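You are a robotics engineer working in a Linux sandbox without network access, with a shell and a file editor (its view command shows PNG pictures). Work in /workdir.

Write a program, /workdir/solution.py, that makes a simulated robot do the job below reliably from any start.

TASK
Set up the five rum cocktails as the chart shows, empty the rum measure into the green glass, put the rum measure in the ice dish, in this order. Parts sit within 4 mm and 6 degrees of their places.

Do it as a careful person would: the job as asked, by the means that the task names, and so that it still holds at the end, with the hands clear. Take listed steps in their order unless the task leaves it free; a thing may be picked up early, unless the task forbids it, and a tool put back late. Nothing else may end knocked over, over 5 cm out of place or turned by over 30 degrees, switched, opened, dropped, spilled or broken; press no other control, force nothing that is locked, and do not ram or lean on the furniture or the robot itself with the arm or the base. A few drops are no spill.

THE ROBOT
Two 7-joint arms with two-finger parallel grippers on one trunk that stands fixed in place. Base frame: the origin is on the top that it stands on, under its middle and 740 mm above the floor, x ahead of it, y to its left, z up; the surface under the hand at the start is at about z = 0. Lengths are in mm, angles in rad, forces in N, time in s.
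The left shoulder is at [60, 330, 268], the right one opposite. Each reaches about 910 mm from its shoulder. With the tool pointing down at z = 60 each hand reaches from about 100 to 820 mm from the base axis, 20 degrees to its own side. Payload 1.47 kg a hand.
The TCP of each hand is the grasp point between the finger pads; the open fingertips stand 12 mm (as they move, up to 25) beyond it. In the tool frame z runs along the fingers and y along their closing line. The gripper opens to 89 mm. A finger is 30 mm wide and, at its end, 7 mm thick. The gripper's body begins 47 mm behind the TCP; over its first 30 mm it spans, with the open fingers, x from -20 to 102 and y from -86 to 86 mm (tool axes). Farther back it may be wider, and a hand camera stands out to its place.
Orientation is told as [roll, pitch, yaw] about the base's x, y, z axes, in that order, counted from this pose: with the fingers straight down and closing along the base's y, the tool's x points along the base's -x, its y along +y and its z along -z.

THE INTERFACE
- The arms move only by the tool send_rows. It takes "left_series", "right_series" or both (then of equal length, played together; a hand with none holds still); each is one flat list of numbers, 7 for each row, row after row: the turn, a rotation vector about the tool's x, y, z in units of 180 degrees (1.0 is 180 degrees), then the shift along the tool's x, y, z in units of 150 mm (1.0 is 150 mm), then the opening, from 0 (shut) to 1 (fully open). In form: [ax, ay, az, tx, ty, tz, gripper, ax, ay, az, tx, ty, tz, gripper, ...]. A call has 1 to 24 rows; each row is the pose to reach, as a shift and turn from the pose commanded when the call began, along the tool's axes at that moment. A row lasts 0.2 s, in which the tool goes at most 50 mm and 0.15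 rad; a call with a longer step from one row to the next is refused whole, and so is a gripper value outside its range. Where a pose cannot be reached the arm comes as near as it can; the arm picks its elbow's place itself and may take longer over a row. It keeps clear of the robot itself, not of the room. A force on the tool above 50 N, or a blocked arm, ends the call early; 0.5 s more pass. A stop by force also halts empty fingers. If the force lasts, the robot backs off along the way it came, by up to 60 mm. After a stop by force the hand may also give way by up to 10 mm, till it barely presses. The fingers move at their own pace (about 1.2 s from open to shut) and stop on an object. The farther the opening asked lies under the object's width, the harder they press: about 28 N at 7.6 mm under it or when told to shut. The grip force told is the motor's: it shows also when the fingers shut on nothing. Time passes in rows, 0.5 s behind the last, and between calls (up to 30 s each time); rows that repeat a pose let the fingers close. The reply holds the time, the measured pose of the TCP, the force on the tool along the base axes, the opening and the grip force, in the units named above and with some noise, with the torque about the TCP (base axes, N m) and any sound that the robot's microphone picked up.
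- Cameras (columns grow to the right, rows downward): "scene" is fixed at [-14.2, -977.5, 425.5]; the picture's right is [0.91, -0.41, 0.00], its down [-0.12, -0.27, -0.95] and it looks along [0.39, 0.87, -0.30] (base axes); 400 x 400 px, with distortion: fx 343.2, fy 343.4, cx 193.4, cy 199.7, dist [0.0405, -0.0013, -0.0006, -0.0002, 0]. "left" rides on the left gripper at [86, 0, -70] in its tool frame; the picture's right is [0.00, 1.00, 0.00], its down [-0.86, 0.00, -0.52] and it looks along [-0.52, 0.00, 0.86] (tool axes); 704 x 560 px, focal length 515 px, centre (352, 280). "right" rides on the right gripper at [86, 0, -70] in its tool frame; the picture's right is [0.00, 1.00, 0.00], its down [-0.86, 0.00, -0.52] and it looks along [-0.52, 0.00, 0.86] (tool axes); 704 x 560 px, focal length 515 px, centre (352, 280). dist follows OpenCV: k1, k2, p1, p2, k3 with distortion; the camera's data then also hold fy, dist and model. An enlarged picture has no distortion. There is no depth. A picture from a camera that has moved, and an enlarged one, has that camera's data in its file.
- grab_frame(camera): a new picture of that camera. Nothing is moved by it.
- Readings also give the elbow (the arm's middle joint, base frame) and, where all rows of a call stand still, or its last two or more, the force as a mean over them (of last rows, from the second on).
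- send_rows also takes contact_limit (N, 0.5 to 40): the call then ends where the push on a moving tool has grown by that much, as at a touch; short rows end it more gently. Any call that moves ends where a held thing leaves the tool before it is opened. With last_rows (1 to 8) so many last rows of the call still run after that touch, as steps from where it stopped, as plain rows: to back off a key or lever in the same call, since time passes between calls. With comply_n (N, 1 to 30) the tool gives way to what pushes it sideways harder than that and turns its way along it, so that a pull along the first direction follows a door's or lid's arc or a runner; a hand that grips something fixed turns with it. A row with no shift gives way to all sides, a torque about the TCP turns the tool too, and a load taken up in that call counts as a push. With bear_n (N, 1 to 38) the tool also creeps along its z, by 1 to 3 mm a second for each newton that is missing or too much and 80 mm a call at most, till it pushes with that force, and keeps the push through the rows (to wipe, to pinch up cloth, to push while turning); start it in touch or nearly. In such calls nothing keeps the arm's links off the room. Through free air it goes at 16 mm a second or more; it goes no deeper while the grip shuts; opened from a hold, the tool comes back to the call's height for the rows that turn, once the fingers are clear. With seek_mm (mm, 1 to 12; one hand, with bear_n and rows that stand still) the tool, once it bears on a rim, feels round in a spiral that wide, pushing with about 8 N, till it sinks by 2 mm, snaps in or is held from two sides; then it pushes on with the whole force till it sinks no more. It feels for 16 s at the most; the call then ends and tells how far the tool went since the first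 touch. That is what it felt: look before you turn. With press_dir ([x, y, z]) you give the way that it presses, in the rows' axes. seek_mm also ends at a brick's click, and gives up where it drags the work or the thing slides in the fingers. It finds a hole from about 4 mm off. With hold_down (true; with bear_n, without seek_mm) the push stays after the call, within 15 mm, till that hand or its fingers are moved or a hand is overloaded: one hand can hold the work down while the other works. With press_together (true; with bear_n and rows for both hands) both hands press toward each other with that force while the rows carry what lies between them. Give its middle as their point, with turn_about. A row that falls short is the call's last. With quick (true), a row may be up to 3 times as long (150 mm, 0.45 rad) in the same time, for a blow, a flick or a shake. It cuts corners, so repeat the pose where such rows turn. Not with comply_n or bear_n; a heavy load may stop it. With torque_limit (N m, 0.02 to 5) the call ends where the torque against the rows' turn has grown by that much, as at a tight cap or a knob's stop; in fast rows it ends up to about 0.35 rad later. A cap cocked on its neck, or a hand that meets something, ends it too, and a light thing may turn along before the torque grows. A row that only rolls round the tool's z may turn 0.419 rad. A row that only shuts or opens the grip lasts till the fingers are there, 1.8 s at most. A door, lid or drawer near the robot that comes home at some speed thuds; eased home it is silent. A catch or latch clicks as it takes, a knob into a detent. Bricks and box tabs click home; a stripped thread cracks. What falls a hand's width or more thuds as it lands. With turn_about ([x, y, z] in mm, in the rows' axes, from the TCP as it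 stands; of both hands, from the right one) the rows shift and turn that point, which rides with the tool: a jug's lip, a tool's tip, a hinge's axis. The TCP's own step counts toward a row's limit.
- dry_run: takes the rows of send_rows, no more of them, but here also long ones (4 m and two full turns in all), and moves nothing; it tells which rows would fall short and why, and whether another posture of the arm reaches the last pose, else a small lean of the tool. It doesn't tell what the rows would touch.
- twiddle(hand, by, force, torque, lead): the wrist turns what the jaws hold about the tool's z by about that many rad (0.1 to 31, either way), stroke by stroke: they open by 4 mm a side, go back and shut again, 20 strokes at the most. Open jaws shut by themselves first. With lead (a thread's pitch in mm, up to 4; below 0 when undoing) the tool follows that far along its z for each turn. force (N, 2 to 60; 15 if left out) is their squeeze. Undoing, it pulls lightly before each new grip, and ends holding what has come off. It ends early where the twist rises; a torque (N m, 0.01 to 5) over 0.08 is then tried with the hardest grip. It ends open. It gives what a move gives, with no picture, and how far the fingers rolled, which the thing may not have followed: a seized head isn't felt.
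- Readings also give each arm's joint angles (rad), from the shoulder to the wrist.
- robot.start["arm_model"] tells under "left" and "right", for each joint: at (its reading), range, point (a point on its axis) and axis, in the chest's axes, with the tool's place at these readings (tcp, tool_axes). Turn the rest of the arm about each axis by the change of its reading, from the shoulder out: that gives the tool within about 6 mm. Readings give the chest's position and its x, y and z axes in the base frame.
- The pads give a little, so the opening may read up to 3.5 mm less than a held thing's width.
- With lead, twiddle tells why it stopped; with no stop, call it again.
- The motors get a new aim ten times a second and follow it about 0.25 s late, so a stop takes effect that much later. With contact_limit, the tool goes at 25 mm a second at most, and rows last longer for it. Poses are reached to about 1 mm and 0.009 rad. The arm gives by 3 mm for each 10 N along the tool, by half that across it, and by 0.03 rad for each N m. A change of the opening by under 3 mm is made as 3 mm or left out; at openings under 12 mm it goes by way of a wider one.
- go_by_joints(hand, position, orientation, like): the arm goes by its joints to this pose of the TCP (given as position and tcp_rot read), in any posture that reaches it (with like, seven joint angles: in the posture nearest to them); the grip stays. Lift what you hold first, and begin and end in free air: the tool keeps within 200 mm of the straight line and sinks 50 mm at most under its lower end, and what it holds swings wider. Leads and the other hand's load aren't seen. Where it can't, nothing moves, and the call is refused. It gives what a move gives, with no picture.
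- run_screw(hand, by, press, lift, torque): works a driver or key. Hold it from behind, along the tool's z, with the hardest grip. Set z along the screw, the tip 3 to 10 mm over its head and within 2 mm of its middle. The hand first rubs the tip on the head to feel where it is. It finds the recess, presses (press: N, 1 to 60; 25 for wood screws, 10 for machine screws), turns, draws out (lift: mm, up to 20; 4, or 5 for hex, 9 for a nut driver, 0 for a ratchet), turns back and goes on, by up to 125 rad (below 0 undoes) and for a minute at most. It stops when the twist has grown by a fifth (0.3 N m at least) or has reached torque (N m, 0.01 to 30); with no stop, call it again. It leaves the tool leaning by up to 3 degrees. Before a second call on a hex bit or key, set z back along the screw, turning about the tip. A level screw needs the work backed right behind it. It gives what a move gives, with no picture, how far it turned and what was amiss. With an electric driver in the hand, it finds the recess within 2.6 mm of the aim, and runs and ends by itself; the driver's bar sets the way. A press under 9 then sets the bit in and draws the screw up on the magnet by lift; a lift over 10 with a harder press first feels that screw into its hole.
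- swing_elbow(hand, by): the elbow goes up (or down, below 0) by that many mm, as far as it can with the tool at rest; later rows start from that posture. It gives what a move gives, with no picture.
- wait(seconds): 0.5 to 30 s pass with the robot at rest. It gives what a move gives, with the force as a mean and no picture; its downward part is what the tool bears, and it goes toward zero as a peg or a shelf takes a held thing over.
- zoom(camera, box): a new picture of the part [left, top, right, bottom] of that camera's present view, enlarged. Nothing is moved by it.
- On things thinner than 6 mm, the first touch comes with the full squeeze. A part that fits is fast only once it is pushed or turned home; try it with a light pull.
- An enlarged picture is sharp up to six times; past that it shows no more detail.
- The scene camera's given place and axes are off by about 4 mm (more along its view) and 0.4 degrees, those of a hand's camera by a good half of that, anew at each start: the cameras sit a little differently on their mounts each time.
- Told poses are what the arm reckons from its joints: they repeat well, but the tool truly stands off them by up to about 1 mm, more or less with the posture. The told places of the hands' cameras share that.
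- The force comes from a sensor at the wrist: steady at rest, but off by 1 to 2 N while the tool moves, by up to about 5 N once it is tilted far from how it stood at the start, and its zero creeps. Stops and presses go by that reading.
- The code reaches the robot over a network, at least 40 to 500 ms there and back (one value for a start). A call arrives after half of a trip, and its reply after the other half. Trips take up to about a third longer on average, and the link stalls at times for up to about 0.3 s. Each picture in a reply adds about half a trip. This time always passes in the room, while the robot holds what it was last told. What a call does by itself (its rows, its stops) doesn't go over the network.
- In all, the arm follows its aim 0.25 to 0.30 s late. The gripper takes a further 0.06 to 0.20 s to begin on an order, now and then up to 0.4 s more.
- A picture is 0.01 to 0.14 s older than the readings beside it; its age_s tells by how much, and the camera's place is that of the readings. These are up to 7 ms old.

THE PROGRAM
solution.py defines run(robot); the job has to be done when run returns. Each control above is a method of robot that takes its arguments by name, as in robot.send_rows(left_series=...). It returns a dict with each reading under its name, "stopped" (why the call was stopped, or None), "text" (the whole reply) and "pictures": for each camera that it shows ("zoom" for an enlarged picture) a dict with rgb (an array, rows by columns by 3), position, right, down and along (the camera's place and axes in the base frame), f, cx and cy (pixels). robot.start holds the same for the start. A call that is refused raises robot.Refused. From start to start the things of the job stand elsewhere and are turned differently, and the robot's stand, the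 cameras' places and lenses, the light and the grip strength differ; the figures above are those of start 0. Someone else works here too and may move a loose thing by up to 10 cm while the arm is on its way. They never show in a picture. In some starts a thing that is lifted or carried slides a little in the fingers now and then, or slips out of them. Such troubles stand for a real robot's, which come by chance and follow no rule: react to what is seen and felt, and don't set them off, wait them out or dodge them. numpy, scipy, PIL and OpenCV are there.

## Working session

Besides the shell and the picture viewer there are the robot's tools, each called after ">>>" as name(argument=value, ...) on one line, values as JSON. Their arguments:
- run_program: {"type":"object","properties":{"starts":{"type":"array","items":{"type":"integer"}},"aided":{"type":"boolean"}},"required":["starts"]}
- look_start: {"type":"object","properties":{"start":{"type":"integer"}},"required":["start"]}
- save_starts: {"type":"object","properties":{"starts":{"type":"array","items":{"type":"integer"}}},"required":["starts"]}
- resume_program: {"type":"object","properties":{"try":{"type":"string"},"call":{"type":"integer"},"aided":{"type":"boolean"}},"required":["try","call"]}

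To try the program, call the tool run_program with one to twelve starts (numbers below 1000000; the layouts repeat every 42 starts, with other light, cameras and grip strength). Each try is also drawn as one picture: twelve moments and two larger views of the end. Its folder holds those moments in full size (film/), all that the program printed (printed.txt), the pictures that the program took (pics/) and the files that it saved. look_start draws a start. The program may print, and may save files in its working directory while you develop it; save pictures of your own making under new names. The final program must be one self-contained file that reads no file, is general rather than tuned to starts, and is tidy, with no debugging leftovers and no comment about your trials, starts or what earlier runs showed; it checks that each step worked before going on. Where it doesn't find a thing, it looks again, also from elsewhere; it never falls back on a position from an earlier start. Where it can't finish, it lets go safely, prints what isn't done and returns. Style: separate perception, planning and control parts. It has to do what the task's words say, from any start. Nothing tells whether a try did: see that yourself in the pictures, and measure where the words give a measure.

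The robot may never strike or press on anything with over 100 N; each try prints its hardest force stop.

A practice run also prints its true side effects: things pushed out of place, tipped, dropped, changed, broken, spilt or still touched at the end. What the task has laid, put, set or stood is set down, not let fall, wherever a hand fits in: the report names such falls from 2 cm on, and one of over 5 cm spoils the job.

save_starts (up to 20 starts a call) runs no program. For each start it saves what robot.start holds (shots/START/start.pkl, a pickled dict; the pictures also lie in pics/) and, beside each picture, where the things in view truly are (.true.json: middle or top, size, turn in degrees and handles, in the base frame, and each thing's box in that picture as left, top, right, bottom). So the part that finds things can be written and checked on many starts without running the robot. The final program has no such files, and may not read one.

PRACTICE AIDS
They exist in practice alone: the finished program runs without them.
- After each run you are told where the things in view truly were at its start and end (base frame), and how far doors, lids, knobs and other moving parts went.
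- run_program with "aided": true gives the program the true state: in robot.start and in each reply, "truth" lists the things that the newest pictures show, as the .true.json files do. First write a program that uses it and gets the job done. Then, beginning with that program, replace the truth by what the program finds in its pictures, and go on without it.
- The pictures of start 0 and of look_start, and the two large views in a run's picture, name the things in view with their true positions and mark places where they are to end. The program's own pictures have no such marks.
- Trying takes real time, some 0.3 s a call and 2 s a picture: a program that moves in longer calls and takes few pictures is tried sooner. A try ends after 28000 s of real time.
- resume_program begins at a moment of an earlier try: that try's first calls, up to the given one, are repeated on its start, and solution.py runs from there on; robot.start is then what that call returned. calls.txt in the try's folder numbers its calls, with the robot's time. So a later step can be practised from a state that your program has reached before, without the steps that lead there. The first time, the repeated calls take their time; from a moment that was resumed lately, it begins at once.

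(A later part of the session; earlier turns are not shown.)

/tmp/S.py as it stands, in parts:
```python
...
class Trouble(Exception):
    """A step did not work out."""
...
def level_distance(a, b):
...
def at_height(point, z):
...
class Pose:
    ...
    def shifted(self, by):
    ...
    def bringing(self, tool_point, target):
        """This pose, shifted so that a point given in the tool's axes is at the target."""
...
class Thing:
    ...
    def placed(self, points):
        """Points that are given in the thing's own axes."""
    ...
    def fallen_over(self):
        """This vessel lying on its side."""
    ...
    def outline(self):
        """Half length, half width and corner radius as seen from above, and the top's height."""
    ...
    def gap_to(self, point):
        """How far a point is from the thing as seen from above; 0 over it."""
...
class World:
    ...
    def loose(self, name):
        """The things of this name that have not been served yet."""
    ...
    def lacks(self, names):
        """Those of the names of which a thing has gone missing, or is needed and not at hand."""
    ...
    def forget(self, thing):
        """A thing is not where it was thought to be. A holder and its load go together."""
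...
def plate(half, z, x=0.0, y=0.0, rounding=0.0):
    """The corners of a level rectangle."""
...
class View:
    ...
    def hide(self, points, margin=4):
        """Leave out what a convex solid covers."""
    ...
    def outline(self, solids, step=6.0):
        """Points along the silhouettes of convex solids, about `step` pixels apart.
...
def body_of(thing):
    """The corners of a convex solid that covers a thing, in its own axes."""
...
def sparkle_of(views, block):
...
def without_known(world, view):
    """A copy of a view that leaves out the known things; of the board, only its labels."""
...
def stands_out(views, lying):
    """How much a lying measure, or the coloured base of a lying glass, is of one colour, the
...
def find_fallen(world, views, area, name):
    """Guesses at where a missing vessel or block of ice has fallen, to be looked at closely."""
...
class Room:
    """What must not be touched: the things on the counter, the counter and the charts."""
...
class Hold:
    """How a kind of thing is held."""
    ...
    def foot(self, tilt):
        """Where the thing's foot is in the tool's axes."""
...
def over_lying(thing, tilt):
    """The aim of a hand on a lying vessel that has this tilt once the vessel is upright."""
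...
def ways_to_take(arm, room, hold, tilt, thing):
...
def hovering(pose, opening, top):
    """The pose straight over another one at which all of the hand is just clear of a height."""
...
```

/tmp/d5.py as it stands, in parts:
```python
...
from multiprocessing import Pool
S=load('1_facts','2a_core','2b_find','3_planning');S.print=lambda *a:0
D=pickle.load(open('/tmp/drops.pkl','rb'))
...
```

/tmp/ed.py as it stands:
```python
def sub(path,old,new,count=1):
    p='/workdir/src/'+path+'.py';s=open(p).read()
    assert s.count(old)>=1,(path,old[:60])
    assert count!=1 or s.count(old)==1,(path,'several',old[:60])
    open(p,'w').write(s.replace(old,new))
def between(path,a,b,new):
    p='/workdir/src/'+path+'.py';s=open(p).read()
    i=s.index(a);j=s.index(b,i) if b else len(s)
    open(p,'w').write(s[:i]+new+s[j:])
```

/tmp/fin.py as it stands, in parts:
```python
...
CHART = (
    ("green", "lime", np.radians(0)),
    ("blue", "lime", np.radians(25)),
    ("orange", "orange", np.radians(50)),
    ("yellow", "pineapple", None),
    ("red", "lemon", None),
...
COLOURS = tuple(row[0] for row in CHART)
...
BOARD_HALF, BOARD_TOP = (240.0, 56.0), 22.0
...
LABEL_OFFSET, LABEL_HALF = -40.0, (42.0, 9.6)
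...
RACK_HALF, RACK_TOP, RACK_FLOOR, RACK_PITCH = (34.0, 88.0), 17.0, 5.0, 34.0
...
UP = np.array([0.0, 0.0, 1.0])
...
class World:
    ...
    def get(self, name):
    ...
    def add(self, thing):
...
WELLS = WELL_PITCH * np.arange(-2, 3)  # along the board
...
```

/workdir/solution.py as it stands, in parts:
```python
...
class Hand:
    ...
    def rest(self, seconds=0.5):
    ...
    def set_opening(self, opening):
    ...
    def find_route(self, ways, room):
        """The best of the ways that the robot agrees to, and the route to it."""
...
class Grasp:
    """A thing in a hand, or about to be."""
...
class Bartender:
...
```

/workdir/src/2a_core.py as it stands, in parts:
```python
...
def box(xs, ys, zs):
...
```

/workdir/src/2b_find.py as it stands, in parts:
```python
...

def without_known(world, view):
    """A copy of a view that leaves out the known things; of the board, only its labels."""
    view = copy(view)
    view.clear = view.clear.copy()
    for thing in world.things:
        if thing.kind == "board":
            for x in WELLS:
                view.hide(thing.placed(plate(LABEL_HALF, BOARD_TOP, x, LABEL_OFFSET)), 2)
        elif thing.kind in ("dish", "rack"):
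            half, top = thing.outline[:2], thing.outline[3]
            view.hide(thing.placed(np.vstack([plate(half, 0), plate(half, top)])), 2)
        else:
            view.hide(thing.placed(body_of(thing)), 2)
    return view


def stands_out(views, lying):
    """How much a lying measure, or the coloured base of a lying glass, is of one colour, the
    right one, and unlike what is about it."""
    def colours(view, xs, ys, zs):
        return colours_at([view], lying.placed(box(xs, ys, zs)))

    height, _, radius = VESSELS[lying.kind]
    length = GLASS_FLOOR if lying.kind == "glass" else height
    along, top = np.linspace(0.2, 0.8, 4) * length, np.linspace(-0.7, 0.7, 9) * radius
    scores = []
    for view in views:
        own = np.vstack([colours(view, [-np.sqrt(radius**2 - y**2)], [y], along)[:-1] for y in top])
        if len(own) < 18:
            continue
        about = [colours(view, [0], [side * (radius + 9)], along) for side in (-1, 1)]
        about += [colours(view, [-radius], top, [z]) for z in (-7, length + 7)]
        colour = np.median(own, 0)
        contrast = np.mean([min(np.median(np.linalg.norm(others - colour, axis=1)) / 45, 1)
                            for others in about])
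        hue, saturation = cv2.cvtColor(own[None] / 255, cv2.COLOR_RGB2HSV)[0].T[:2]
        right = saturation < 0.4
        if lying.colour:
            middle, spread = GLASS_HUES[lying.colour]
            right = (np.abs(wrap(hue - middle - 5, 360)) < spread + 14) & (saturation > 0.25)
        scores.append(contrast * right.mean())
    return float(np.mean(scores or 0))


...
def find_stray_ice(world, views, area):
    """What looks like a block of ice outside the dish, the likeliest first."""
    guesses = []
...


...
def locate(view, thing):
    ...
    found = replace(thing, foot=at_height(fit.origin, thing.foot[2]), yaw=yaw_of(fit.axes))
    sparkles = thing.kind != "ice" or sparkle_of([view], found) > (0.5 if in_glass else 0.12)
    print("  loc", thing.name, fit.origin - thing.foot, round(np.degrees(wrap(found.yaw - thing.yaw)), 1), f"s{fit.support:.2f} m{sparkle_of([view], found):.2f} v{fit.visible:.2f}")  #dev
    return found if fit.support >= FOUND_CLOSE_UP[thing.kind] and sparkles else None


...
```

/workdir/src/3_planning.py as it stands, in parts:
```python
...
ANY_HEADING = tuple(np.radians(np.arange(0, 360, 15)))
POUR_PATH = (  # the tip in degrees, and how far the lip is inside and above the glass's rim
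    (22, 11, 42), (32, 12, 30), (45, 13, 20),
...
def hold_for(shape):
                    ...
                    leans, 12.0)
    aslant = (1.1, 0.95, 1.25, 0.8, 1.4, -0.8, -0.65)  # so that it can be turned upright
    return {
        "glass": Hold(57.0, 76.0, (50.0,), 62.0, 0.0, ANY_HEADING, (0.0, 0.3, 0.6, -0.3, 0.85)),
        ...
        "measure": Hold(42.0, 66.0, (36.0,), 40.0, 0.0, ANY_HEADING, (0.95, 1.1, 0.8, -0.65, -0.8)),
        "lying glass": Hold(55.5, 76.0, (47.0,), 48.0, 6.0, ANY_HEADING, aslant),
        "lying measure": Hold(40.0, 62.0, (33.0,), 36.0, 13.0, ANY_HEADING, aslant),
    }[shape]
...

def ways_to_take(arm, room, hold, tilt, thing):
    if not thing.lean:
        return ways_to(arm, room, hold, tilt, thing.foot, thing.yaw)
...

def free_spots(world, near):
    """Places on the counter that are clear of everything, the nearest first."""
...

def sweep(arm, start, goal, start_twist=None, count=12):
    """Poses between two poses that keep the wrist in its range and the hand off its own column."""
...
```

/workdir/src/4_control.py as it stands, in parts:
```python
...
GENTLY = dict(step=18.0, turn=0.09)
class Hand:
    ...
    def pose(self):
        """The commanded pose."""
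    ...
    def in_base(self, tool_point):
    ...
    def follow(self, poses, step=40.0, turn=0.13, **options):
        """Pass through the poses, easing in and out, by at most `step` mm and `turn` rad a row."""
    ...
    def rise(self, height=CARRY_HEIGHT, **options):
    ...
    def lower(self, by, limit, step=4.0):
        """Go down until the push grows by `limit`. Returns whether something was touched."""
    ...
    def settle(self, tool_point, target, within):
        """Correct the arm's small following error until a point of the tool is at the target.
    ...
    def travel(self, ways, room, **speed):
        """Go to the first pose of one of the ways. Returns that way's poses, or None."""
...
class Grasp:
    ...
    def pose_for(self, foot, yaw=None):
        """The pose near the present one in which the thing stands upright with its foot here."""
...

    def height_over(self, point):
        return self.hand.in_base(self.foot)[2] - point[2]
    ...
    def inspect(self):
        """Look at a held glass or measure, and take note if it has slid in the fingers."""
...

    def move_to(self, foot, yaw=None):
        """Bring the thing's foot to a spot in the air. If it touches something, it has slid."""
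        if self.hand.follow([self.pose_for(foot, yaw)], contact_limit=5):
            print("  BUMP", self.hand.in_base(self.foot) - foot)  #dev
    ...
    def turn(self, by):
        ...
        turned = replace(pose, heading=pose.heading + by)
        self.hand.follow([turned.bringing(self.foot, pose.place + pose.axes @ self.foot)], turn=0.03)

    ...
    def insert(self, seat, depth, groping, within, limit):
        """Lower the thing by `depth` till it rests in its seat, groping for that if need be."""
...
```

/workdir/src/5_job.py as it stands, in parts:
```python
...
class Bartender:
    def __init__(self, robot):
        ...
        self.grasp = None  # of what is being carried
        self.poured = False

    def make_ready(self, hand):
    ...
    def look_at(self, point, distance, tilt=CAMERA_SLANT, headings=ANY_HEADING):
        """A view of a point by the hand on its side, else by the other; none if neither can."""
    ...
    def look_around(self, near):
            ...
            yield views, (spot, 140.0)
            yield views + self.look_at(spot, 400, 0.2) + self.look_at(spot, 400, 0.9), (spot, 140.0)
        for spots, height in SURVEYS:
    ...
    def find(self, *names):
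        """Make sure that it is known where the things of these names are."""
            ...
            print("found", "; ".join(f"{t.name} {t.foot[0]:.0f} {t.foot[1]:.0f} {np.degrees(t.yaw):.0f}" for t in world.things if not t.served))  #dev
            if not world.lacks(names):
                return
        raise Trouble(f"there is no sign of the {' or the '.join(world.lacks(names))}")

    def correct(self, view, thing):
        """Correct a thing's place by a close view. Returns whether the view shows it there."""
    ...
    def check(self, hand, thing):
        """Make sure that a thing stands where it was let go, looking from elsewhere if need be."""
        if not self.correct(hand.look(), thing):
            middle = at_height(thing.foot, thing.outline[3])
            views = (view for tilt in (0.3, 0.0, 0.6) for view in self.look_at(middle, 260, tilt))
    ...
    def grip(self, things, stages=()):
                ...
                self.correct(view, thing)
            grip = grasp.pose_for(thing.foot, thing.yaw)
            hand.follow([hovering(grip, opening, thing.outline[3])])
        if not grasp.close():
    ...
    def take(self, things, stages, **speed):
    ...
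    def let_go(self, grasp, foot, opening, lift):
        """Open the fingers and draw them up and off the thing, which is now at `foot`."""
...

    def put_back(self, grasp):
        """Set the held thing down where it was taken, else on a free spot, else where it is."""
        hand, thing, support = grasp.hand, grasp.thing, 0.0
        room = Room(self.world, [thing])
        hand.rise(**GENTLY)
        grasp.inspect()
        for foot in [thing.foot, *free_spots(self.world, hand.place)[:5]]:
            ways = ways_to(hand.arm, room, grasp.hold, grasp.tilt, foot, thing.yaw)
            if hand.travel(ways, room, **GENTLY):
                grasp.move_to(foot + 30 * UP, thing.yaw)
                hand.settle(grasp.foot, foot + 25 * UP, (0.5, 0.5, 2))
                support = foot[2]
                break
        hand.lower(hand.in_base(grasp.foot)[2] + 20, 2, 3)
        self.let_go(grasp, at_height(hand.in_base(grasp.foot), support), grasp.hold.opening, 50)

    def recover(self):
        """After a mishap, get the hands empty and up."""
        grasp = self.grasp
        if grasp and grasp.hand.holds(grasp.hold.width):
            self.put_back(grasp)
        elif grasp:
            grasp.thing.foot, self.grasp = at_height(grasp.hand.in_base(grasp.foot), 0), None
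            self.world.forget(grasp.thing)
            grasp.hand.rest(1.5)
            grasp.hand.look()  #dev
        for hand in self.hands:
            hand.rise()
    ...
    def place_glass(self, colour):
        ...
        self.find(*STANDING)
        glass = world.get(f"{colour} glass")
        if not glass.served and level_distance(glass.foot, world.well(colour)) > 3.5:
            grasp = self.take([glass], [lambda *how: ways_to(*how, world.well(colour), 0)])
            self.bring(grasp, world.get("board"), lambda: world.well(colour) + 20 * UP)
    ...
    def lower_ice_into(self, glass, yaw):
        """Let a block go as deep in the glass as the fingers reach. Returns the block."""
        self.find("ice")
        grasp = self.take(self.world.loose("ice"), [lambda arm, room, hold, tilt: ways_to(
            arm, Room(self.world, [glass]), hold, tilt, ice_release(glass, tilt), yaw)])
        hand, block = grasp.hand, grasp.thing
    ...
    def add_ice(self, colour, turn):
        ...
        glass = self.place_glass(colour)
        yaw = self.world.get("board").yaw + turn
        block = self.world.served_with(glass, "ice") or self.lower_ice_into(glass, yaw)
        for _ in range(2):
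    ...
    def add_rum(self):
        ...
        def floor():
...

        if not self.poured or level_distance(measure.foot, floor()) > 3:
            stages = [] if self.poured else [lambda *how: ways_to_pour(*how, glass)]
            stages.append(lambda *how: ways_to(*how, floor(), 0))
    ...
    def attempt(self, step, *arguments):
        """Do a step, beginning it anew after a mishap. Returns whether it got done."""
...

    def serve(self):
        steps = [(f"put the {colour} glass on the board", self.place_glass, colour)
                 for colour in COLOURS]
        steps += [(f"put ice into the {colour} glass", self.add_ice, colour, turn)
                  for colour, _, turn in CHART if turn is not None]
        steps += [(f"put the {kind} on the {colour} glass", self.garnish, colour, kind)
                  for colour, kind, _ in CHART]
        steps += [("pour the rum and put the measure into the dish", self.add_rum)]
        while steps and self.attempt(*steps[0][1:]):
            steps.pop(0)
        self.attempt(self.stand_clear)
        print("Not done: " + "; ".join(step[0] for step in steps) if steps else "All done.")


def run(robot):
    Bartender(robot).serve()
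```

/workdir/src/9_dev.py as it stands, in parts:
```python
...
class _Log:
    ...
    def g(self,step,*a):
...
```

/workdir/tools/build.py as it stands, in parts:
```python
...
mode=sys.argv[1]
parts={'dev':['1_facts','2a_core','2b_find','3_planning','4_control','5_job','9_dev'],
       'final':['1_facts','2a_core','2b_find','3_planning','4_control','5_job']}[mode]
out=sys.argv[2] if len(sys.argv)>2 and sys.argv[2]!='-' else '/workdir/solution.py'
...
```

```bash
cd /workdir && cat > /tmp/m2.py <<'EOF'
import sys;sys.path.insert(0,'/tmp')
from ed import *
between('2b_find','def without_known','def stands_out','''def without_known(world, view):
    """A copy of a view that leaves out the known things, but not what may lie on the board or
    in the dish."""
    view = copy(view)
    view.clear = view.clear.copy()
    for thing in world.things:
        if thing.kind == "board":
            for x in WELLS:
                view.hide(thing.placed(plate(LABEL_HALF, BOARD_TOP, x, LABEL_OFFSET)), 2)
        elif thing.kind == "rack":
            view.hide(thing.placed(np.vstack([plate(RACK_HALF, z) for z in (0, RACK_TOP)])), 2)
        elif thing.kind != "dish":
            view.hide(thing.placed(body_of(thing)), 2)
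    return view


''')
sub('2b_find','"""What looks like a block of ice outside the dish, the likeliest first."""','"""What looks like a block of ice anywhere in an area, the likeliest first."""')
sub('2b_find','''    sparkles = thing.kind != "ice" or sparkle_of([view], found) > (0.5 if in_glass else 0.12)
''','''    alike = True
    if thing.kind == "ice":
        alike = sparkle_of([view], found) > (0.5 if in_glass else 0.12)
    elif thing.lean:
        alike = stands_out([view], found) > 0.3
        print("  stands out", round(stands_out([view], found), 2))  #dev
''')
sub('2b_find','and sparkles else None','and alike else None')
# planning
sub('3_planning','''    aslant = (1.1, 0.95, 1.25, 0.8, 1.4, -0.8, -0.65)  # so that it can be turned upright
''','''    aslant = (*RIGHTING_TILTS, 1.55, -1.55, -1.75, 1.75, -1.3, -1.95)
''')
sub('3_planning','''POUR_PATH = (''','''RIGHTING_TILTS = (1.1, 0.95, 1.25, 0.8, 1.4, -0.8, -0.65)  # these can stand a lying vessel up
POUR_PATH = (''')
sub('3_planning','Hold(55.5, 76.0, (47.0,)','Hold(55.5, 69.0, (47.0,)')
sub('3_planning','Hold(40.0, 62.0, (33.0,)','Hold(40.0, 56.0, (33.0,)')
sub('3_planning','def ways_to_take(arm, room, hold, tilt, thing):\n','def ways_onto(arm, room, hold, tilt, thing):\n    """The ways down to a thing, be it standing or lying."""\n')
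sub('3_planning','ways_to_take(arm','ways_onto(arm')
between('3_planning','def free_spots','def sweep','''def resting_places(world, thing, tilt, near):
    """How a held thing may be set down: as it stood, else on one of the nearest free spots. A
    lying vessel is stood up; if the hold does not allow that, it is laid with room for another."""
    others = [other for other in world.things if other is not thing]
    room = 55 if not thing.lean else 75
    spots = box(np.arange(250, 460, 25), np.arange(-600, 610, 25), (0,))
    spots = sorted((spot for spot in spots if all(other.gap_to(spot) > room for other in others)),
                   key=lambda spot: level_distance(spot, near) + 3 * abs(spot[0] - 350))
    standing = [replace(thing, foot=spot, lean=0.0) for spot in spots[:24:3]]
    if not thing.lean:
        return [thing, *standing]
    if min(RIGHTING_TILTS) - 0.1 < tilt < max(RIGHTING_TILTS) + 0.1:
        return standing
    lying = [replace(spot, yaw=yaw).fallen_over()
             for spot in standing[:4] for yaw in np.radians([180, 135, 225, 90, 270])]
    return [replace(laid, foot=laid.foot + at_height(laid.foot - laid.middle, 0)) for laid in lying]


''')
# control
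sub('4_control','''    def height_over(self, point):''','''    def pose_on(self, thing):
        """The pose near the present one that holds the thing where and as this one is."""
        if thing.lean:
            return over_lying(thing, self.tilt).bringing(self.foot, thing.foot)
        return self.pose_for(thing.foot, thing.yaw)

    def height_over(self, point):''')
sub('4_control','''    def move_to(self, foot, yaw=None):''','''    def move_to(self, foot):''')
sub('4_control','self.hand.follow([self.pose_for(foot, yaw)], contact_limit=5)','self.hand.follow([self.pose_for(foot)], contact_limit=5)')
sub('4_control','''        self.hand.follow([turned.bringing(self.foot, pose.place + pose.axes @ self.foot)], turn=0.03)''',
'''        foot = pose.place + pose.axes @ self.foot
        self.hand.follow([turned.bringing(self.foot, foot)], turn=0.03)''')
# job
sub('5_job','''            yield views + self.look_at(spot, 400, 0.2) + self.look_at(spot, 400, 0.9), (spot, 140.0)''',
'''            yield views + self.look_at(spot, 400, 0.2) + self.look_at(spot, 400, 0.9), (spot, 230.0)''')
sub('5_job','''            if not world.lacks(names):
                return
''','''            if len(views) > 1:
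                for name in world.lacks(names):
                    self.look_closer(find_fallen(world, views, area, name))
            if not world.lacks(names):
                return
''')
sub('5_job','''    def correct(self, view, thing):''','''    def look_closer(self, guesses):
        """Add to the world the first of the guesses that a close view bears out."""
        for guess in guesses:
            views = self.look_at(at_height(guess.middle, guess.outline[3]), 240)
            if any(self.correct(view, guess) for view in views):
                self.world.add(guess)
                return

    def correct(self, view, thing):''')
sub('5_job','middle = at_height(thing.foot, thing.outline[3])','middle = at_height(thing.middle, thing.outline[3])')
sub('5_job','''            grip = grasp.pose_for(thing.foot, thing.yaw)
            hand.follow([hovering(grip, opening, thing.outline[3])])''','''            hand.follow([hovering(grasp.pose_on(thing), opening, thing.outline[3])])''')
between('5_job','    def put_back(self','    def recover(self','''    def put_back(self, grasp):
        """Set the held thing down on a resting place, or where it is if none is in reach."""
        hand, thing, support = grasp.hand, grasp.thing, 0.0
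        room = Room(self.world, [thing])
        hand.rise(**GENTLY)
        grasp.inspect()
        for goal in resting_places(self.world, thing, grasp.tilt, hand.place):
            ways = ways_onto(hand.arm, room, grasp.hold, grasp.tilt, goal)
            if hand.travel(ways, room, **GENTLY):
                hand.follow([grasp.pose_on(goal).shifted(30 * UP)], contact_limit=5)
                hand.settle(grasp.foot, goal.foot + 25 * UP, (0.5, 0.5, 2))
                thing.yaw, thing.lean, support = goal.yaw, goal.lean, goal.foot[2]
                break
        hand.lower(hand.in_base(grasp.foot)[2] + 20, 2, 3)
        self.let_go(grasp, at_height(hand.in_base(grasp.foot), support), grasp.hold.opening, 50)

    def stand_up(self, vessel):
        """Stand up a vessel that has fallen over; it may first have to be laid in the open."""
        for _ in range(3):
            if not vessel.lean:
                return
            grasp = self.take([vessel], [], **GENTLY)
            self.put_back(grasp)
            self.check(grasp.hand, vessel)
        raise Trouble(f"the {vessel.name} is still on its side")

''')
sub('5_job','''            grasp.thing.foot, self.grasp = at_height(grasp.hand.in_base(grasp.foot), 0), None
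            self.world.forget(grasp.thing)
''','''            thing, self.grasp = grasp.thing, None
            thing.foot, thing.lean = at_height(grasp.hand.in_base(grasp.foot), 0), 0.0
            self.world.forget(thing)
''')
sub('5_job','''        glass = world.get(f"{colour} glass")
        if not glass.served''','''        glass = world.get(f"{colour} glass")
        self.stand_up(glass)
        if not glass.served''')
sub('5_job','''        self.find("ice")
        grasp = self.take(''','''        if not self.world.loose("ice"):
            raise Trouble("there is no ice left")
        grasp = self.take(''')
sub('5_job','''        yaw = self.world.get("board").yaw + turn
''','''        self.find("ice")
        yaw = self.world.get("board").yaw + turn
''')
sub('5_job','''        if not self.poured or level_distance(measure.foot, floor()) > 3:
''','''        if measure.lean and not self.poured:
            self.poured = self.spilt = True
        self.stand_up(measure)
        if not self.poured or level_distance(measure.foot, floor()) > 3:
''')
sub('5_job','''        self.poured = False
''','''        self.poured = self.spilt = False
''')
between('5_job','    def serve(self','def run(robot)','''    def serve(self):
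        """Do the rounds in order. A step that fails gets a second chance at its round's end,
        when what was in its way may be gone."""
        rounds = [
            [(f"put the {colour} glass on the board", self.place_glass, colour)
             for colour in COLOURS],
            [(f"put ice into the {colour} glass", self.add_ice, colour, turn)
             for colour, _, turn in CHART if turn is not None],
            [(f"put the {kind} on the {colour} glass", self.garnish, colour, kind)
             for colour, kind, _ in CHART],
            [("pour the rum and put the measure into the dish", self.add_rum)],
        ]
        for steps in rounds:
            for _ in range(2):
                steps[:] = [step for step in steps if not self.attempt(*step[1:])]
            if steps:
                break
        self.attempt(self.stand_clear)
        undone = [step[0] for steps in rounds for step in steps]
        undone += ["get the rum into the green glass: it was spilt"] * self.spilt
        print("Not done: " + "; ".join(undone) if undone else "All done.")


''')
EOF
python3 /tmp/m2.py && python3 /tmp/d5.py v | cut -c1-110 | grep meas; python3 tools/build.py dev - runs/027_start15 119; grep -n "==\|Trouble" runs/027_start15/log.txt | head -20
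```

```text
19-329 measur [464. 119.  19.] 89 [2, 180, 169] R1.25:2.2 R1.4:2.2 R-1.3:2.1 L1.1:2.0
21-336 measur [331. 344.  19.] 127 [1, 1, 118] L-0.8:1.7 L-1.55:1.6 L-1.3:1.6 L1.4:1.6
22-378 measur [359. 358.  19.] 79 [1, 5, 158] L1.1:2.3 L0.95:2.2 L0.8:2.1 L1.25:2.0
1:[0] == place_glass green
29:[58] == place_glass blue
33:[67] Trouble: the blue glass is not where it was.
46:[101] == place_glass orange
52:[119] Trouble: stopped in row 7 (left hand): the held thing left the tool; the commanded pose is now the measured one.
70:[202] Trouble: there is no sign of the orange glass.
87:[280] Trouble: there is no sign of the orange glass.
106:[358] Trouble: there is no sign of the orange glass.
123:[436] Trouble: there is no sign of the orange glass.
142:[514] Trouble: there is no sign of the orange glass.
143:[514] == stand_clearTraceback (most recent call last):
  File "/workdir/tools/build.py", line 11, in <module>
    p=[p for p in d['points'] if p['n']==int(sys.argv[4])][0]
      ~~~~~~~~~~~~~~~~~~~~~~~~~~~~~~~~~~~~~~~~~~~~~~~~~~~~^^^
IndexError: list index out of range
```

```bash
cd /workdir && cat >> src/9_dev.py <<'EOF'
_DROPS = None
_ONLY = None
def _sabotage():
    rng=[None]; count={}
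    go=Bartender.go_on; ins=Grasp.insert; att=Bartender.attempt
    def drop(g,route):
        h=g.hand
        w=h.opening; h.opening=min(g.hold.width+12,88); h.follow(route or [h.pose]); h.rest(0.5); h.opening=w; h.set_opening(w)
        print('DROP',g.thing.name,h.in_base(g.foot)); raise Trouble('practice drop')
    def due(g):
        if rng[0] is None: rng[0]=np.random.default_rng(int(abs(g.hand.robot.start['left_position'][0])*10)+_DROPS.get('seed',0))
        n=g.thing.name
        if n not in count: count[n]=rng[0].random()<_DROPS.get(g.thing.kind,0) and rng[0].choice(['way','way','way','seat'] if g.thing.kind=='glass' else ['way'])
        return count[n]
    def go_on(self,g,**k):
        if self.grasp is g and not g.thing.lean and due(g)=='way' and (g.thing.kind!='measure' or self.poured):
            count[g.thing.name]=False
            way,route=g.hand.find_route(g.ways[0],Room(self.world,[g.thing]))
            k=int(rng[0].integers(1,len(route))); g.hand.follow(route[:k]); drop(g,route[k:k+1])
        return go(self,g,**k)
    def insert(g,*a):
        if due(g)=='seat':
            count[g.thing.name]=False; drop(g,None)
        return ins(g,*a)
    Bartender.go_on=go_on; Grasp.insert=insert
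    if _ONLY: Bartender.attempt=lambda self,step,*a: att(self,step,*a) if step.__name__ in _ONLY else True
if _DROPS: _sabotage()
EOF
python3 tools/build.py dev - runs/027_start15 101 && sed -i 's/^_DROPS = None/_DROPS = {"x":0}/; s/^_ONLY = None/_ONLY = ["place_glass"]/' solution.py
```

```text
(no output)
```

>>> resume_program(try="027_start15", call=101, aided=true)

```text
start 15: the program ran to its end; ended at 373 s after 115 calls; force stops 0; side effects: none; picture: runs/031_start15/film.png
truly, at the start (base frame, mm): tasting board middle [202.0, -13.0, 11.0], turned 73.0 degrees; green glass middle [458.0, -124.0, 41.0], turned 67.0 degrees; ice block middle [242.0, 312.0, 20.0], turned 52.0 degrees; lime wheel middle [345.0, -323.0, 27.0], turned -84.0 degrees; blue glass middle [415.0, 469.0, 41.0], turned -70.0 degrees; ice block middle [271.0, 365.0, 20.0], turned 59.0 degrees; lime wheel middle [278.0, -330.0, 27.0], turned -84.0 degrees; orange glass middle [496.0, 8.0, 41.0], turned 25.0 degrees; ice block middle [189.0, 341.0, 20.0], turned 66.0 degrees; orange wheel middle [413.0, -316.0, 33.0], turned -84.0 degrees; yellow glass middle [510.0, -221.0, 41.0], turned 8.0 degrees; pineapple wedge middle [312.0, -326.0, 27.0], turned -84.0 degrees; red glass middle [431.0, 147.0, 41.0], turned -164.0 degrees; lemon wheel middle [379.0, -320.0, 30.0], turned -84.0 degrees; rum measure middle [368.0, 275.0, 28.0], turned 161.0 degrees; dish top [230.0, 353.0, 4.0], turned 61.0 degrees
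truly, at the end (base frame, mm): tasting board middle [202.0, -13.0, 11.0], turned 73.0 degrees; green glass middle [136.0, -186.0, 54.0], turned 142.0 degrees; ice block middle [242.0, 312.0, 20.0], turned 52.0 degrees; lime wheel middle [345.0, -323.0, 27.0], turned -84.0 degrees; blue glass middle [163.0, -97.0, 54.0], turned 178.0 degrees; ice block middle [271.0, 365.0, 20.0], turned 59.0 degrees; lime wheel middle [278.0, -330.0, 27.0], turned -84.0 degrees; orange glass middle [190.0, -9.0, 54.0], turned 7.0 degrees; ice block middle [189.0, 341.0, 20.0], turned 66.0 degrees; orange wheel middle [413.0, -316.0, 33.0], turned -84.0 degrees; yellow glass middle [218.0, 78.0, 54.0], turned -52.0 degrees; pineapple wedge middle [312.0, -326.0, 27.0], turned -84.0 degrees; red glass middle [245.0, 166.0, 54.0], turned -134.0 degrees; lemon wheel middle [379.0, -320.0, 30.0], turned -84.0 degrees; rum measure middle [368.0, 275.0, 28.0], turned 161.0 degrees; dish top [230.0, 353.0, 4.0], turned 61.0 degrees
[118] STOP stopped in row 7 (left hand): the held thing left the tool; the commanded pose is now the measured one
[118] Trouble: stopped in row 7 (left hand): the held thing left the tool; the commanded pose is now the measured one.
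[216] All done.
```

```bash
cd /workdir && sed -n 1,45p runs/031_start15/log.txt | cut -c1-230
```

```text
[101] == place_glass orange
[104] plan left 0.0 2.28
[108]   loc orange glass [ 1.7  -0.43  0.78] 0.0 s0.81 m0.29 v1.00
[110]   loc orange glass [-0.1   0.29  0.42] 0.0 s0.80 m0.32 v1.00
[118] STOP stopped in row 7 (left hand): the held thing left the tool; the commanded pose is now the measured one
[118] SOUND heard thud
[118] Trouble: stopped in row 7 (left hand): the held thing left the tool; the commanded pose is now the measured one.
[127] unmoved orange glass [ 12.76 -23.14   0.  ] 0.11
[127] cand glass [324.77   9.67] 0.83 True
[127] cand glass [158.03 -99.23] 0.46 False
[127] colours ['orange'] [[36]]
[127] found board 202 -14 73; dish 228 351 61; rack 345 -321 95; yellow glass 510 -220 0; red glass 430 146 0; measure 366 273 0; ice 188 341 67; ice 240 311 55; ice 269 363 61; orange 413 -315 95; lemon 379 -318 95; lime 345 -321
[129] plan right 0.0 2.28
[133]   loc orange glass [1.46 0.04 1.03] 0.0 s0.69 m0.29 v1.00
[135]   loc orange glass [ 0.5  -1.12  0.45] 0.0 s0.76 m0.31 v1.00
[144]   held [-0.42  0.    0.64] 0.1 s0.51
[145]   loc board [-0.25  2.37  0.89] -0.5 s0.74 m0.15 v0.22
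[147]   loc board [ 0.41 -0.58  0.59] -0.2 s0.63 m0.00 v0.16
[148]   held [-0.01  0.    0.12] -0.0 s0.49
[154]   insert [0. 0. 0.] [-0.35 -0.14  0.3 ] [ 0.   0.8 -1.4]
[157]   loc orange glass [-0.32  0.53  0.94] 0.0 s0.70 m0.24 v1.00
[157] == place_glass yellow
[160] plan right 0.0 2.23
[164]   loc yellow glass [ 1.06 -0.38  1.02] 0.0 s0.84 m0.35 v1.00
[166]   loc yellow glass [-0.19 -0.03  0.96] 0.0 s0.82 m0.34 v1.00
[175]   held [0.11 0.   1.07] 0.1 s0.48
[176]   loc board [-1.05 -0.02  0.36] 0.2 s0.77 m0.00 v0.28
[178]   loc board [ 0.69 -0.13  0.68] -0.2 s0.64 m0.00 v0.24
[179]   held [0.52 0.   0.64] 0.1 s0.51
[183]   insert [0. 0. 0.] [0.25 0.26 0.  ] [ 0.6  0.5 -0.1]
[186]   loc yellow glass [ 0.2  -0.47  1.03] 0.0 s0.72 m0.25 v1.00
[186] == place_glass red
[189] plan right 0.0 2.45
[193]   loc red glass [1.28 2.52 0.7 ] 0.0 s0.79 m0.29 v1.00
[195]   loc red glass [ 0.26 -0.8   0.58] 0.0 s0.83 m0.30 v1.00
[204]   held [ 0.34  0.   -0.06] -0.1 s0.48
[205]   loc board [-1.03  0.56  0.34] 0.1 s0.82 m0.00 v0.31
[207]   loc board [ 0.64 -0.46  0.27] -0.1 s0.74 m0.00 v0.24
[208]   held [ 0.39  0.   -0.19] -0.1 s0.51
[213]   insert [0. 0. 0.] [-0.05  0.8   0.2 ] [ 0.3  0.7 -0.2]
[216]   loc red glass [-0.39  0.65  0.52] 0.0 s0.77 m0.27 v1.00
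[216] == add_ice green
[216] == add_ice blue
[216] == add_ice orange
[216] == garnish green
```

```bash
cd /workdir && python3 tools/build.py dev && sed -i 's/^_DROPS = None/_DROPS = {"glass":0.5}/; s/^_ONLY = None/_ONLY = ["place_glass"]/' solution.py
```

```text
(no output)
```

>>> run_program(starts=[24,25,27,28], aided=true)

```text
start 24: the program ran to its end; ended at 1203 s after 628 calls; force stops 0; side effects: none; picture: runs/032_start24/film.png
truly, at the start (base frame, mm): tasting board middle [197.0, 17.0, 11.0], turned -87.0 degrees; green glass middle [451.0, -120.0, 41.0], turned 95.0 degrees; ice block middle [234.0, 362.0, 20.0], turned -34.0 degrees; lime wheel middle [295.0, -353.0, 27.0], turned -86.0 degrees; blue glass middle [446.0, 219.0, 41.0], turned -120.0 degrees; ice block middle [289.0, 337.0, 20.0], turned -27.0 degrees; lime wheel middle [227.0, -357.0, 27.0], turned -86.0 degrees; orange glass middle [419.0, -1.0, 41.0], turned -171.0 degrees; ice block middle [260.0, 417.0, 20.0], turned -20.0 degrees; orange wheel middle [363.0, -348.0, 33.0], turned -86.0 degrees; yellow glass middle [403.0, -226.0, 41.0], turned 84.0 degrees; pineapple wedge middle [261.0, -355.0, 27.0], turned -86.0 degrees; red glass middle [350.0, 97.0, 41.0], turned -79.0 degrees; lemon wheel middle [329.0, -350.0, 30.0], turned -86.0 degrees; rum measure middle [354.0, 245.0, 28.0], turned -9.0 degrees; dish top [274.0, 377.0, 4.0], turned -25.0 degrees
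truly, at the end (base frame, mm): tasting board middle [197.0, 17.0, 11.0], turned -87.0 degrees; green glass middle [198.0, 201.0, 54.0], turned 155.0 degrees; ice block middle [234.0, 362.0, 20.0], turned -34.0 degrees; lime wheel middle [295.0, -353.0, 27.0], turned -86.0 degrees; blue glass middle [204.0, 110.0, 54.0], turned -101.0 degrees; ice block middle [289.0, 337.0, 20.0], turned -27.0 degrees; lime wheel middle [227.0, -357.0, 27.0], turned -86.0 degrees; orange glass middle [209.0, 17.0, 54.0], turned -157.0 degrees; ice block middle [260.0, 417.0, 20.0], turned -20.0 degrees; orange wheel middle [363.0, -348.0, 33.0], turned -86.0 degrees; yellow glass middle [214.0, -75.0, 54.0], turned 128.0 degrees; pineapple wedge middle [261.0, -355.0, 27.0], turned -86.0 degrees; red glass middle [353.0, -73.0, 28.0], turned -89.0 degrees; lemon wheel middle [329.0, -350.0, 30.0], turned -86.0 degrees; rum measure middle [354.0, 245.0, 28.0], turned -9.0 degrees; dish top [274.0, 377.0, 4.0], turned -25.0 degrees
[65] Trouble: there is no sign of the rack.
[131] Trouble: there is no sign of the rack.
[279] Trouble: practice drop.
[628] Not done: put the red glass on the board; put ice into the green glass; put ice into the blue glass; put ice into the orange glass; put the lime on the green glass; put the lime on the blue glas

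start 25: the program ran to its end; ended at 771 s after 407 calls; force stops 0; side effects: none; picture: runs/032_start25/film.png
truly, at the start (base frame, mm): tasting board middle [256.0, 25.0, 11.0], turned -94.0 degrees; green glass middle [449.0, -405.0, 41.0], turned -30.0 degrees; ice block middle [372.0, 475.0, 20.0], turned 176.0 degrees; lime wheel middle [288.0, -365.0, 27.0], turned -105.0 degrees; blue glass middle [428.0, 214.0, 41.0], turned 78.0 degrees; ice block middle [312.0, 470.0, 20.0], turned -177.0 degrees; lime wheel middle [223.0, -348.0, 27.0], turned -105.0 degrees; orange glass middle [448.0, -92.0, 41.0], turned -35.0 degrees; ice block middle [377.0, 415.0, 20.0], turned -170.0 degrees; orange wheel middle [354.0, -383.0, 33.0], turned -105.0 degrees; yellow glass middle [477.0, -207.0, 41.0], turned 148.0 degrees; pineapple wedge middle [256.0, -356.0, 27.0], turned -105.0 degrees; red glass middle [424.0, 124.0, 41.0], turned 79.0 degrees; lemon wheel middle [321.0, -374.0, 30.0], turned -105.0 degrees; rum measure middle [454.0, 313.0, 28.0], turned -134.0 degrees; recipe chart middle [652.0, 253.0, 133.0], turned -91.0 degrees
truly, at the end (base frame, mm): tasting board middle [256.0, 25.0, 11.0], turned -94.0 degrees; green glass middle [282.0, 207.0, 54.0], turned 142.0 degrees; ice block middle [372.0, 475.0, 20.0], turned 176.0 degrees; lime wheel middle [288.0, -365.0, 27.0], turned -105.0 degrees; blue glass middle [274.0, 117.0, 54.0], turned 78.0 degrees; ice block middle [312.0, 470.0, 20.0], turned -177.0 degrees; lime wheel middle [223.0, -348.0, 27.0], turned -105.0 degrees; orange glass middle [269.0, 23.0, 54.0], turned -72.0 degrees; ice block middle [377.0, 415.0, 20.0], turned -170.0 degrees; orange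 wheel middle [354.0, -383.0, 33.0], turned -105.0 degrees; yellow glass middle [260.0, -69.0, 54.0], turned 147.0 degrees; pineapple wedge middle [256.0, -356.0, 27.0], turned -105.0 degrees; red glass middle [528.0, 245.0, 27.0], turned -163.0 degrees; lemon wheel middle [321.0, -374.0, 30.0], turned -105.0 degrees; rum measure middle [454.0, 313.0, 28.0], turned -134.0 degrees; garnish rack middle [288.0, -365.0, 9.0], turned -105.0 degrees
[49] Trouble: practice drop.
[158] Trouble: practice drop.
[215] Trouble: practice drop.
[407] Not done: put the red glass on the board; put ice into the green glass; put ice into the blue glass; put ice into the orange glass; put the lime on the green glass; put the lime on the blue glas

start 27: the program ran to its end; ended at 685 s after 372 calls; force stops 0; side effects: none; picture: runs/032_start27/film.png
truly, at the start (base frame, mm): tasting board middle [258.0, -209.0, 11.0], turned -93.0 degrees; green glass middle [388.0, -259.0, 41.0], turned 154.0 degrees; lime wheel middle [380.0, -525.0, 27.0], turned -82.0 degrees; blue glass middle [412.0, 188.0, 41.0], turned 161.0 degrees; ice block middle [206.0, 212.0, 20.0], turned 94.0 degrees; lime wheel middle [313.0, -534.0, 27.0], turned -82.0 degrees; orange glass middle [529.0, -177.0, 41.0], turned 6.0 degrees; ice block middle [152.0, 146.0, 20.0], turned 101.0 degrees; orange wheel middle [448.0, -516.0, 33.0], turned -82.0 degrees; yellow glass middle [388.0, -407.0, 41.0], turned -119.0 degrees; pineapple wedge middle [347.0, -529.0, 27.0], turned -82.0 degrees; red glass middle [440.0, -133.0, 41.0], turned 163.0 degrees; lemon wheel middle [414.0, -520.0, 30.0], turned -82.0 degrees; rum measure middle [438.0, 279.0, 28.0], turned -100.0 degrees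; garnish rack middle [380.0, -525.0, 9.0], turned -82.0 degrees; leaflet middle [599.0, -452.0, 133.0], turned -86.0 degrees
truly, at the end (base frame, mm): tasting board middle [258.0, -209.0, 11.0], turned -93.0 degrees; green glass middle [280.0, -26.0, 54.0], turned -141.0 degrees; lime wheel middle [380.0, -525.0, 27.0], turned -82.0 degrees; blue glass middle [275.0, -117.0, 54.0], turned 146.0 degrees; ice block middle [206.0, 212.0, 20.0], turned 94.0 degrees; lime wheel middle [313.0, -534.0, 27.0], turned -82.0 degrees; orange glass middle [270.0, -210.0, 54.0], turned -61.0 degrees; ice block middle [152.0, 146.0, 20.0], turned 101.0 degrees; orange wheel middle [448.0, -516.0, 33.0], turned -82.0 degrees; yellow glass middle [266.0, -302.0, 54.0], turned -101.0 degrees; pineapple wedge middle [347.0, -529.0, 27.0], turned -82.0 degrees; red glass middle [261.0, -393.0, 54.0], turned -57.0 degrees; lemon wheel middle [414.0, -520.0, 30.0], turned -82.0 degrees; rum measure middle [438.0, 279.0, 28.0], turned -100.0 degrees; garnish rack middle [380.0, -525.0, 9.0], turned -82.0 degrees; leaflet middle [599.0, -452.0, 133.0], turned -86.0 degrees
[48] Trouble: practice drop.
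[167] Trouble: practice drop.
[228] Trouble: practice drop.
[372] All done.

start 28: the program ran to its end; ended at 385 s after 218 calls; force stops 0; side effects: none; picture: runs/032_start28/film.png
truly, at the start (base frame, mm): tasting board middle [276.0, 8.0, 11.0], turned -88.0 degrees; green glass middle [436.0, -73.0, 41.0], turned -125.0 degrees; ice block middle [279.0, 363.0, 20.0], turned -25.0 degrees; lime wheel middle [256.0, -311.0, 27.0], turned -100.0 degrees; blue glass middle [500.0, 429.0, 41.0], turned 23.0 degrees; ice block middle [336.0, 346.0, 20.0], turned -18.0 degrees; lime wheel middle [190.0, -298.0, 27.0], turned -100.0 degrees; orange glass middle [437.0, 27.0, 41.0], turned -8.0 degrees; ice block middle [296.0, 420.0, 20.0], turned -11.0 degrees; orange wheel middle [323.0, -323.0, 33.0], turned -100.0 degrees; yellow glass middle [416.0, -186.0, 41.0], turned -169.0 degrees; pineapple wedge middle [223.0, -305.0, 27.0], turned -100.0 degrees; red glass middle [421.0, 132.0, 41.0], turned -66.0 degrees; lemon wheel middle [290.0, -317.0, 30.0], turned -100.0 degrees; rum measure middle [419.0, 260.0, 28.0], turned -91.0 degrees; dish top [316.0, 383.0, 4.0], turned -16.0 degrees
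truly, at the end (base frame, mm): tasting board middle [276.0, 8.0, 11.0], turned -88.0 degrees; green glass middle [281.0, 191.0, 54.0], turned -93.0 degrees; ice block middle [279.0, 363.0, 20.0], turned -25.0 degrees; lime wheel middle [256.0, -311.0, 27.0], turned -100.0 degrees; blue glass middle [284.0, 100.0, 54.0], turned -161.0 degrees; ice block middle [336.0, 346.0, 20.0], turned -18.0 degrees; lime wheel middle [190.0, -298.0, 27.0], turned -100.0 degrees; orange glass middle [480.0, 49.0, 28.0], turned -69.0 degrees; orange wheel middle [323.0, -323.0, 33.0], turned -100.0 degrees; yellow glass middle [291.0, -83.0, 54.0], turned -174.0 degrees; pineapple wedge middle [223.0, -305.0, 27.0], turned -100.0 degrees; red glass middle [294.0, -176.0, 54.0], turned -93.0 degrees; lemon wheel middle [290.0, -317.0, 30.0], turned -100.0 degrees; rum measure middle [419.0, 260.0, 28.0], turned -91.0 degrees; garnish rack middle [256.0, -311.0, 9.0], turned -100.0 degrees; leaflet middle [648.0, -195.0, 133.0], turned -91.0 degrees
[87] Trouble: practice drop.
[148] Trouble: practice drop.
[162] Trouble: neither hand can do it with the orange glass where it is.
[218] Not done: put the orange glass on the board; put ice into the green glass; put ice into the blue glass; put ice into the orange glass; put the lime on the green glass; put the lime on the blue g
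```

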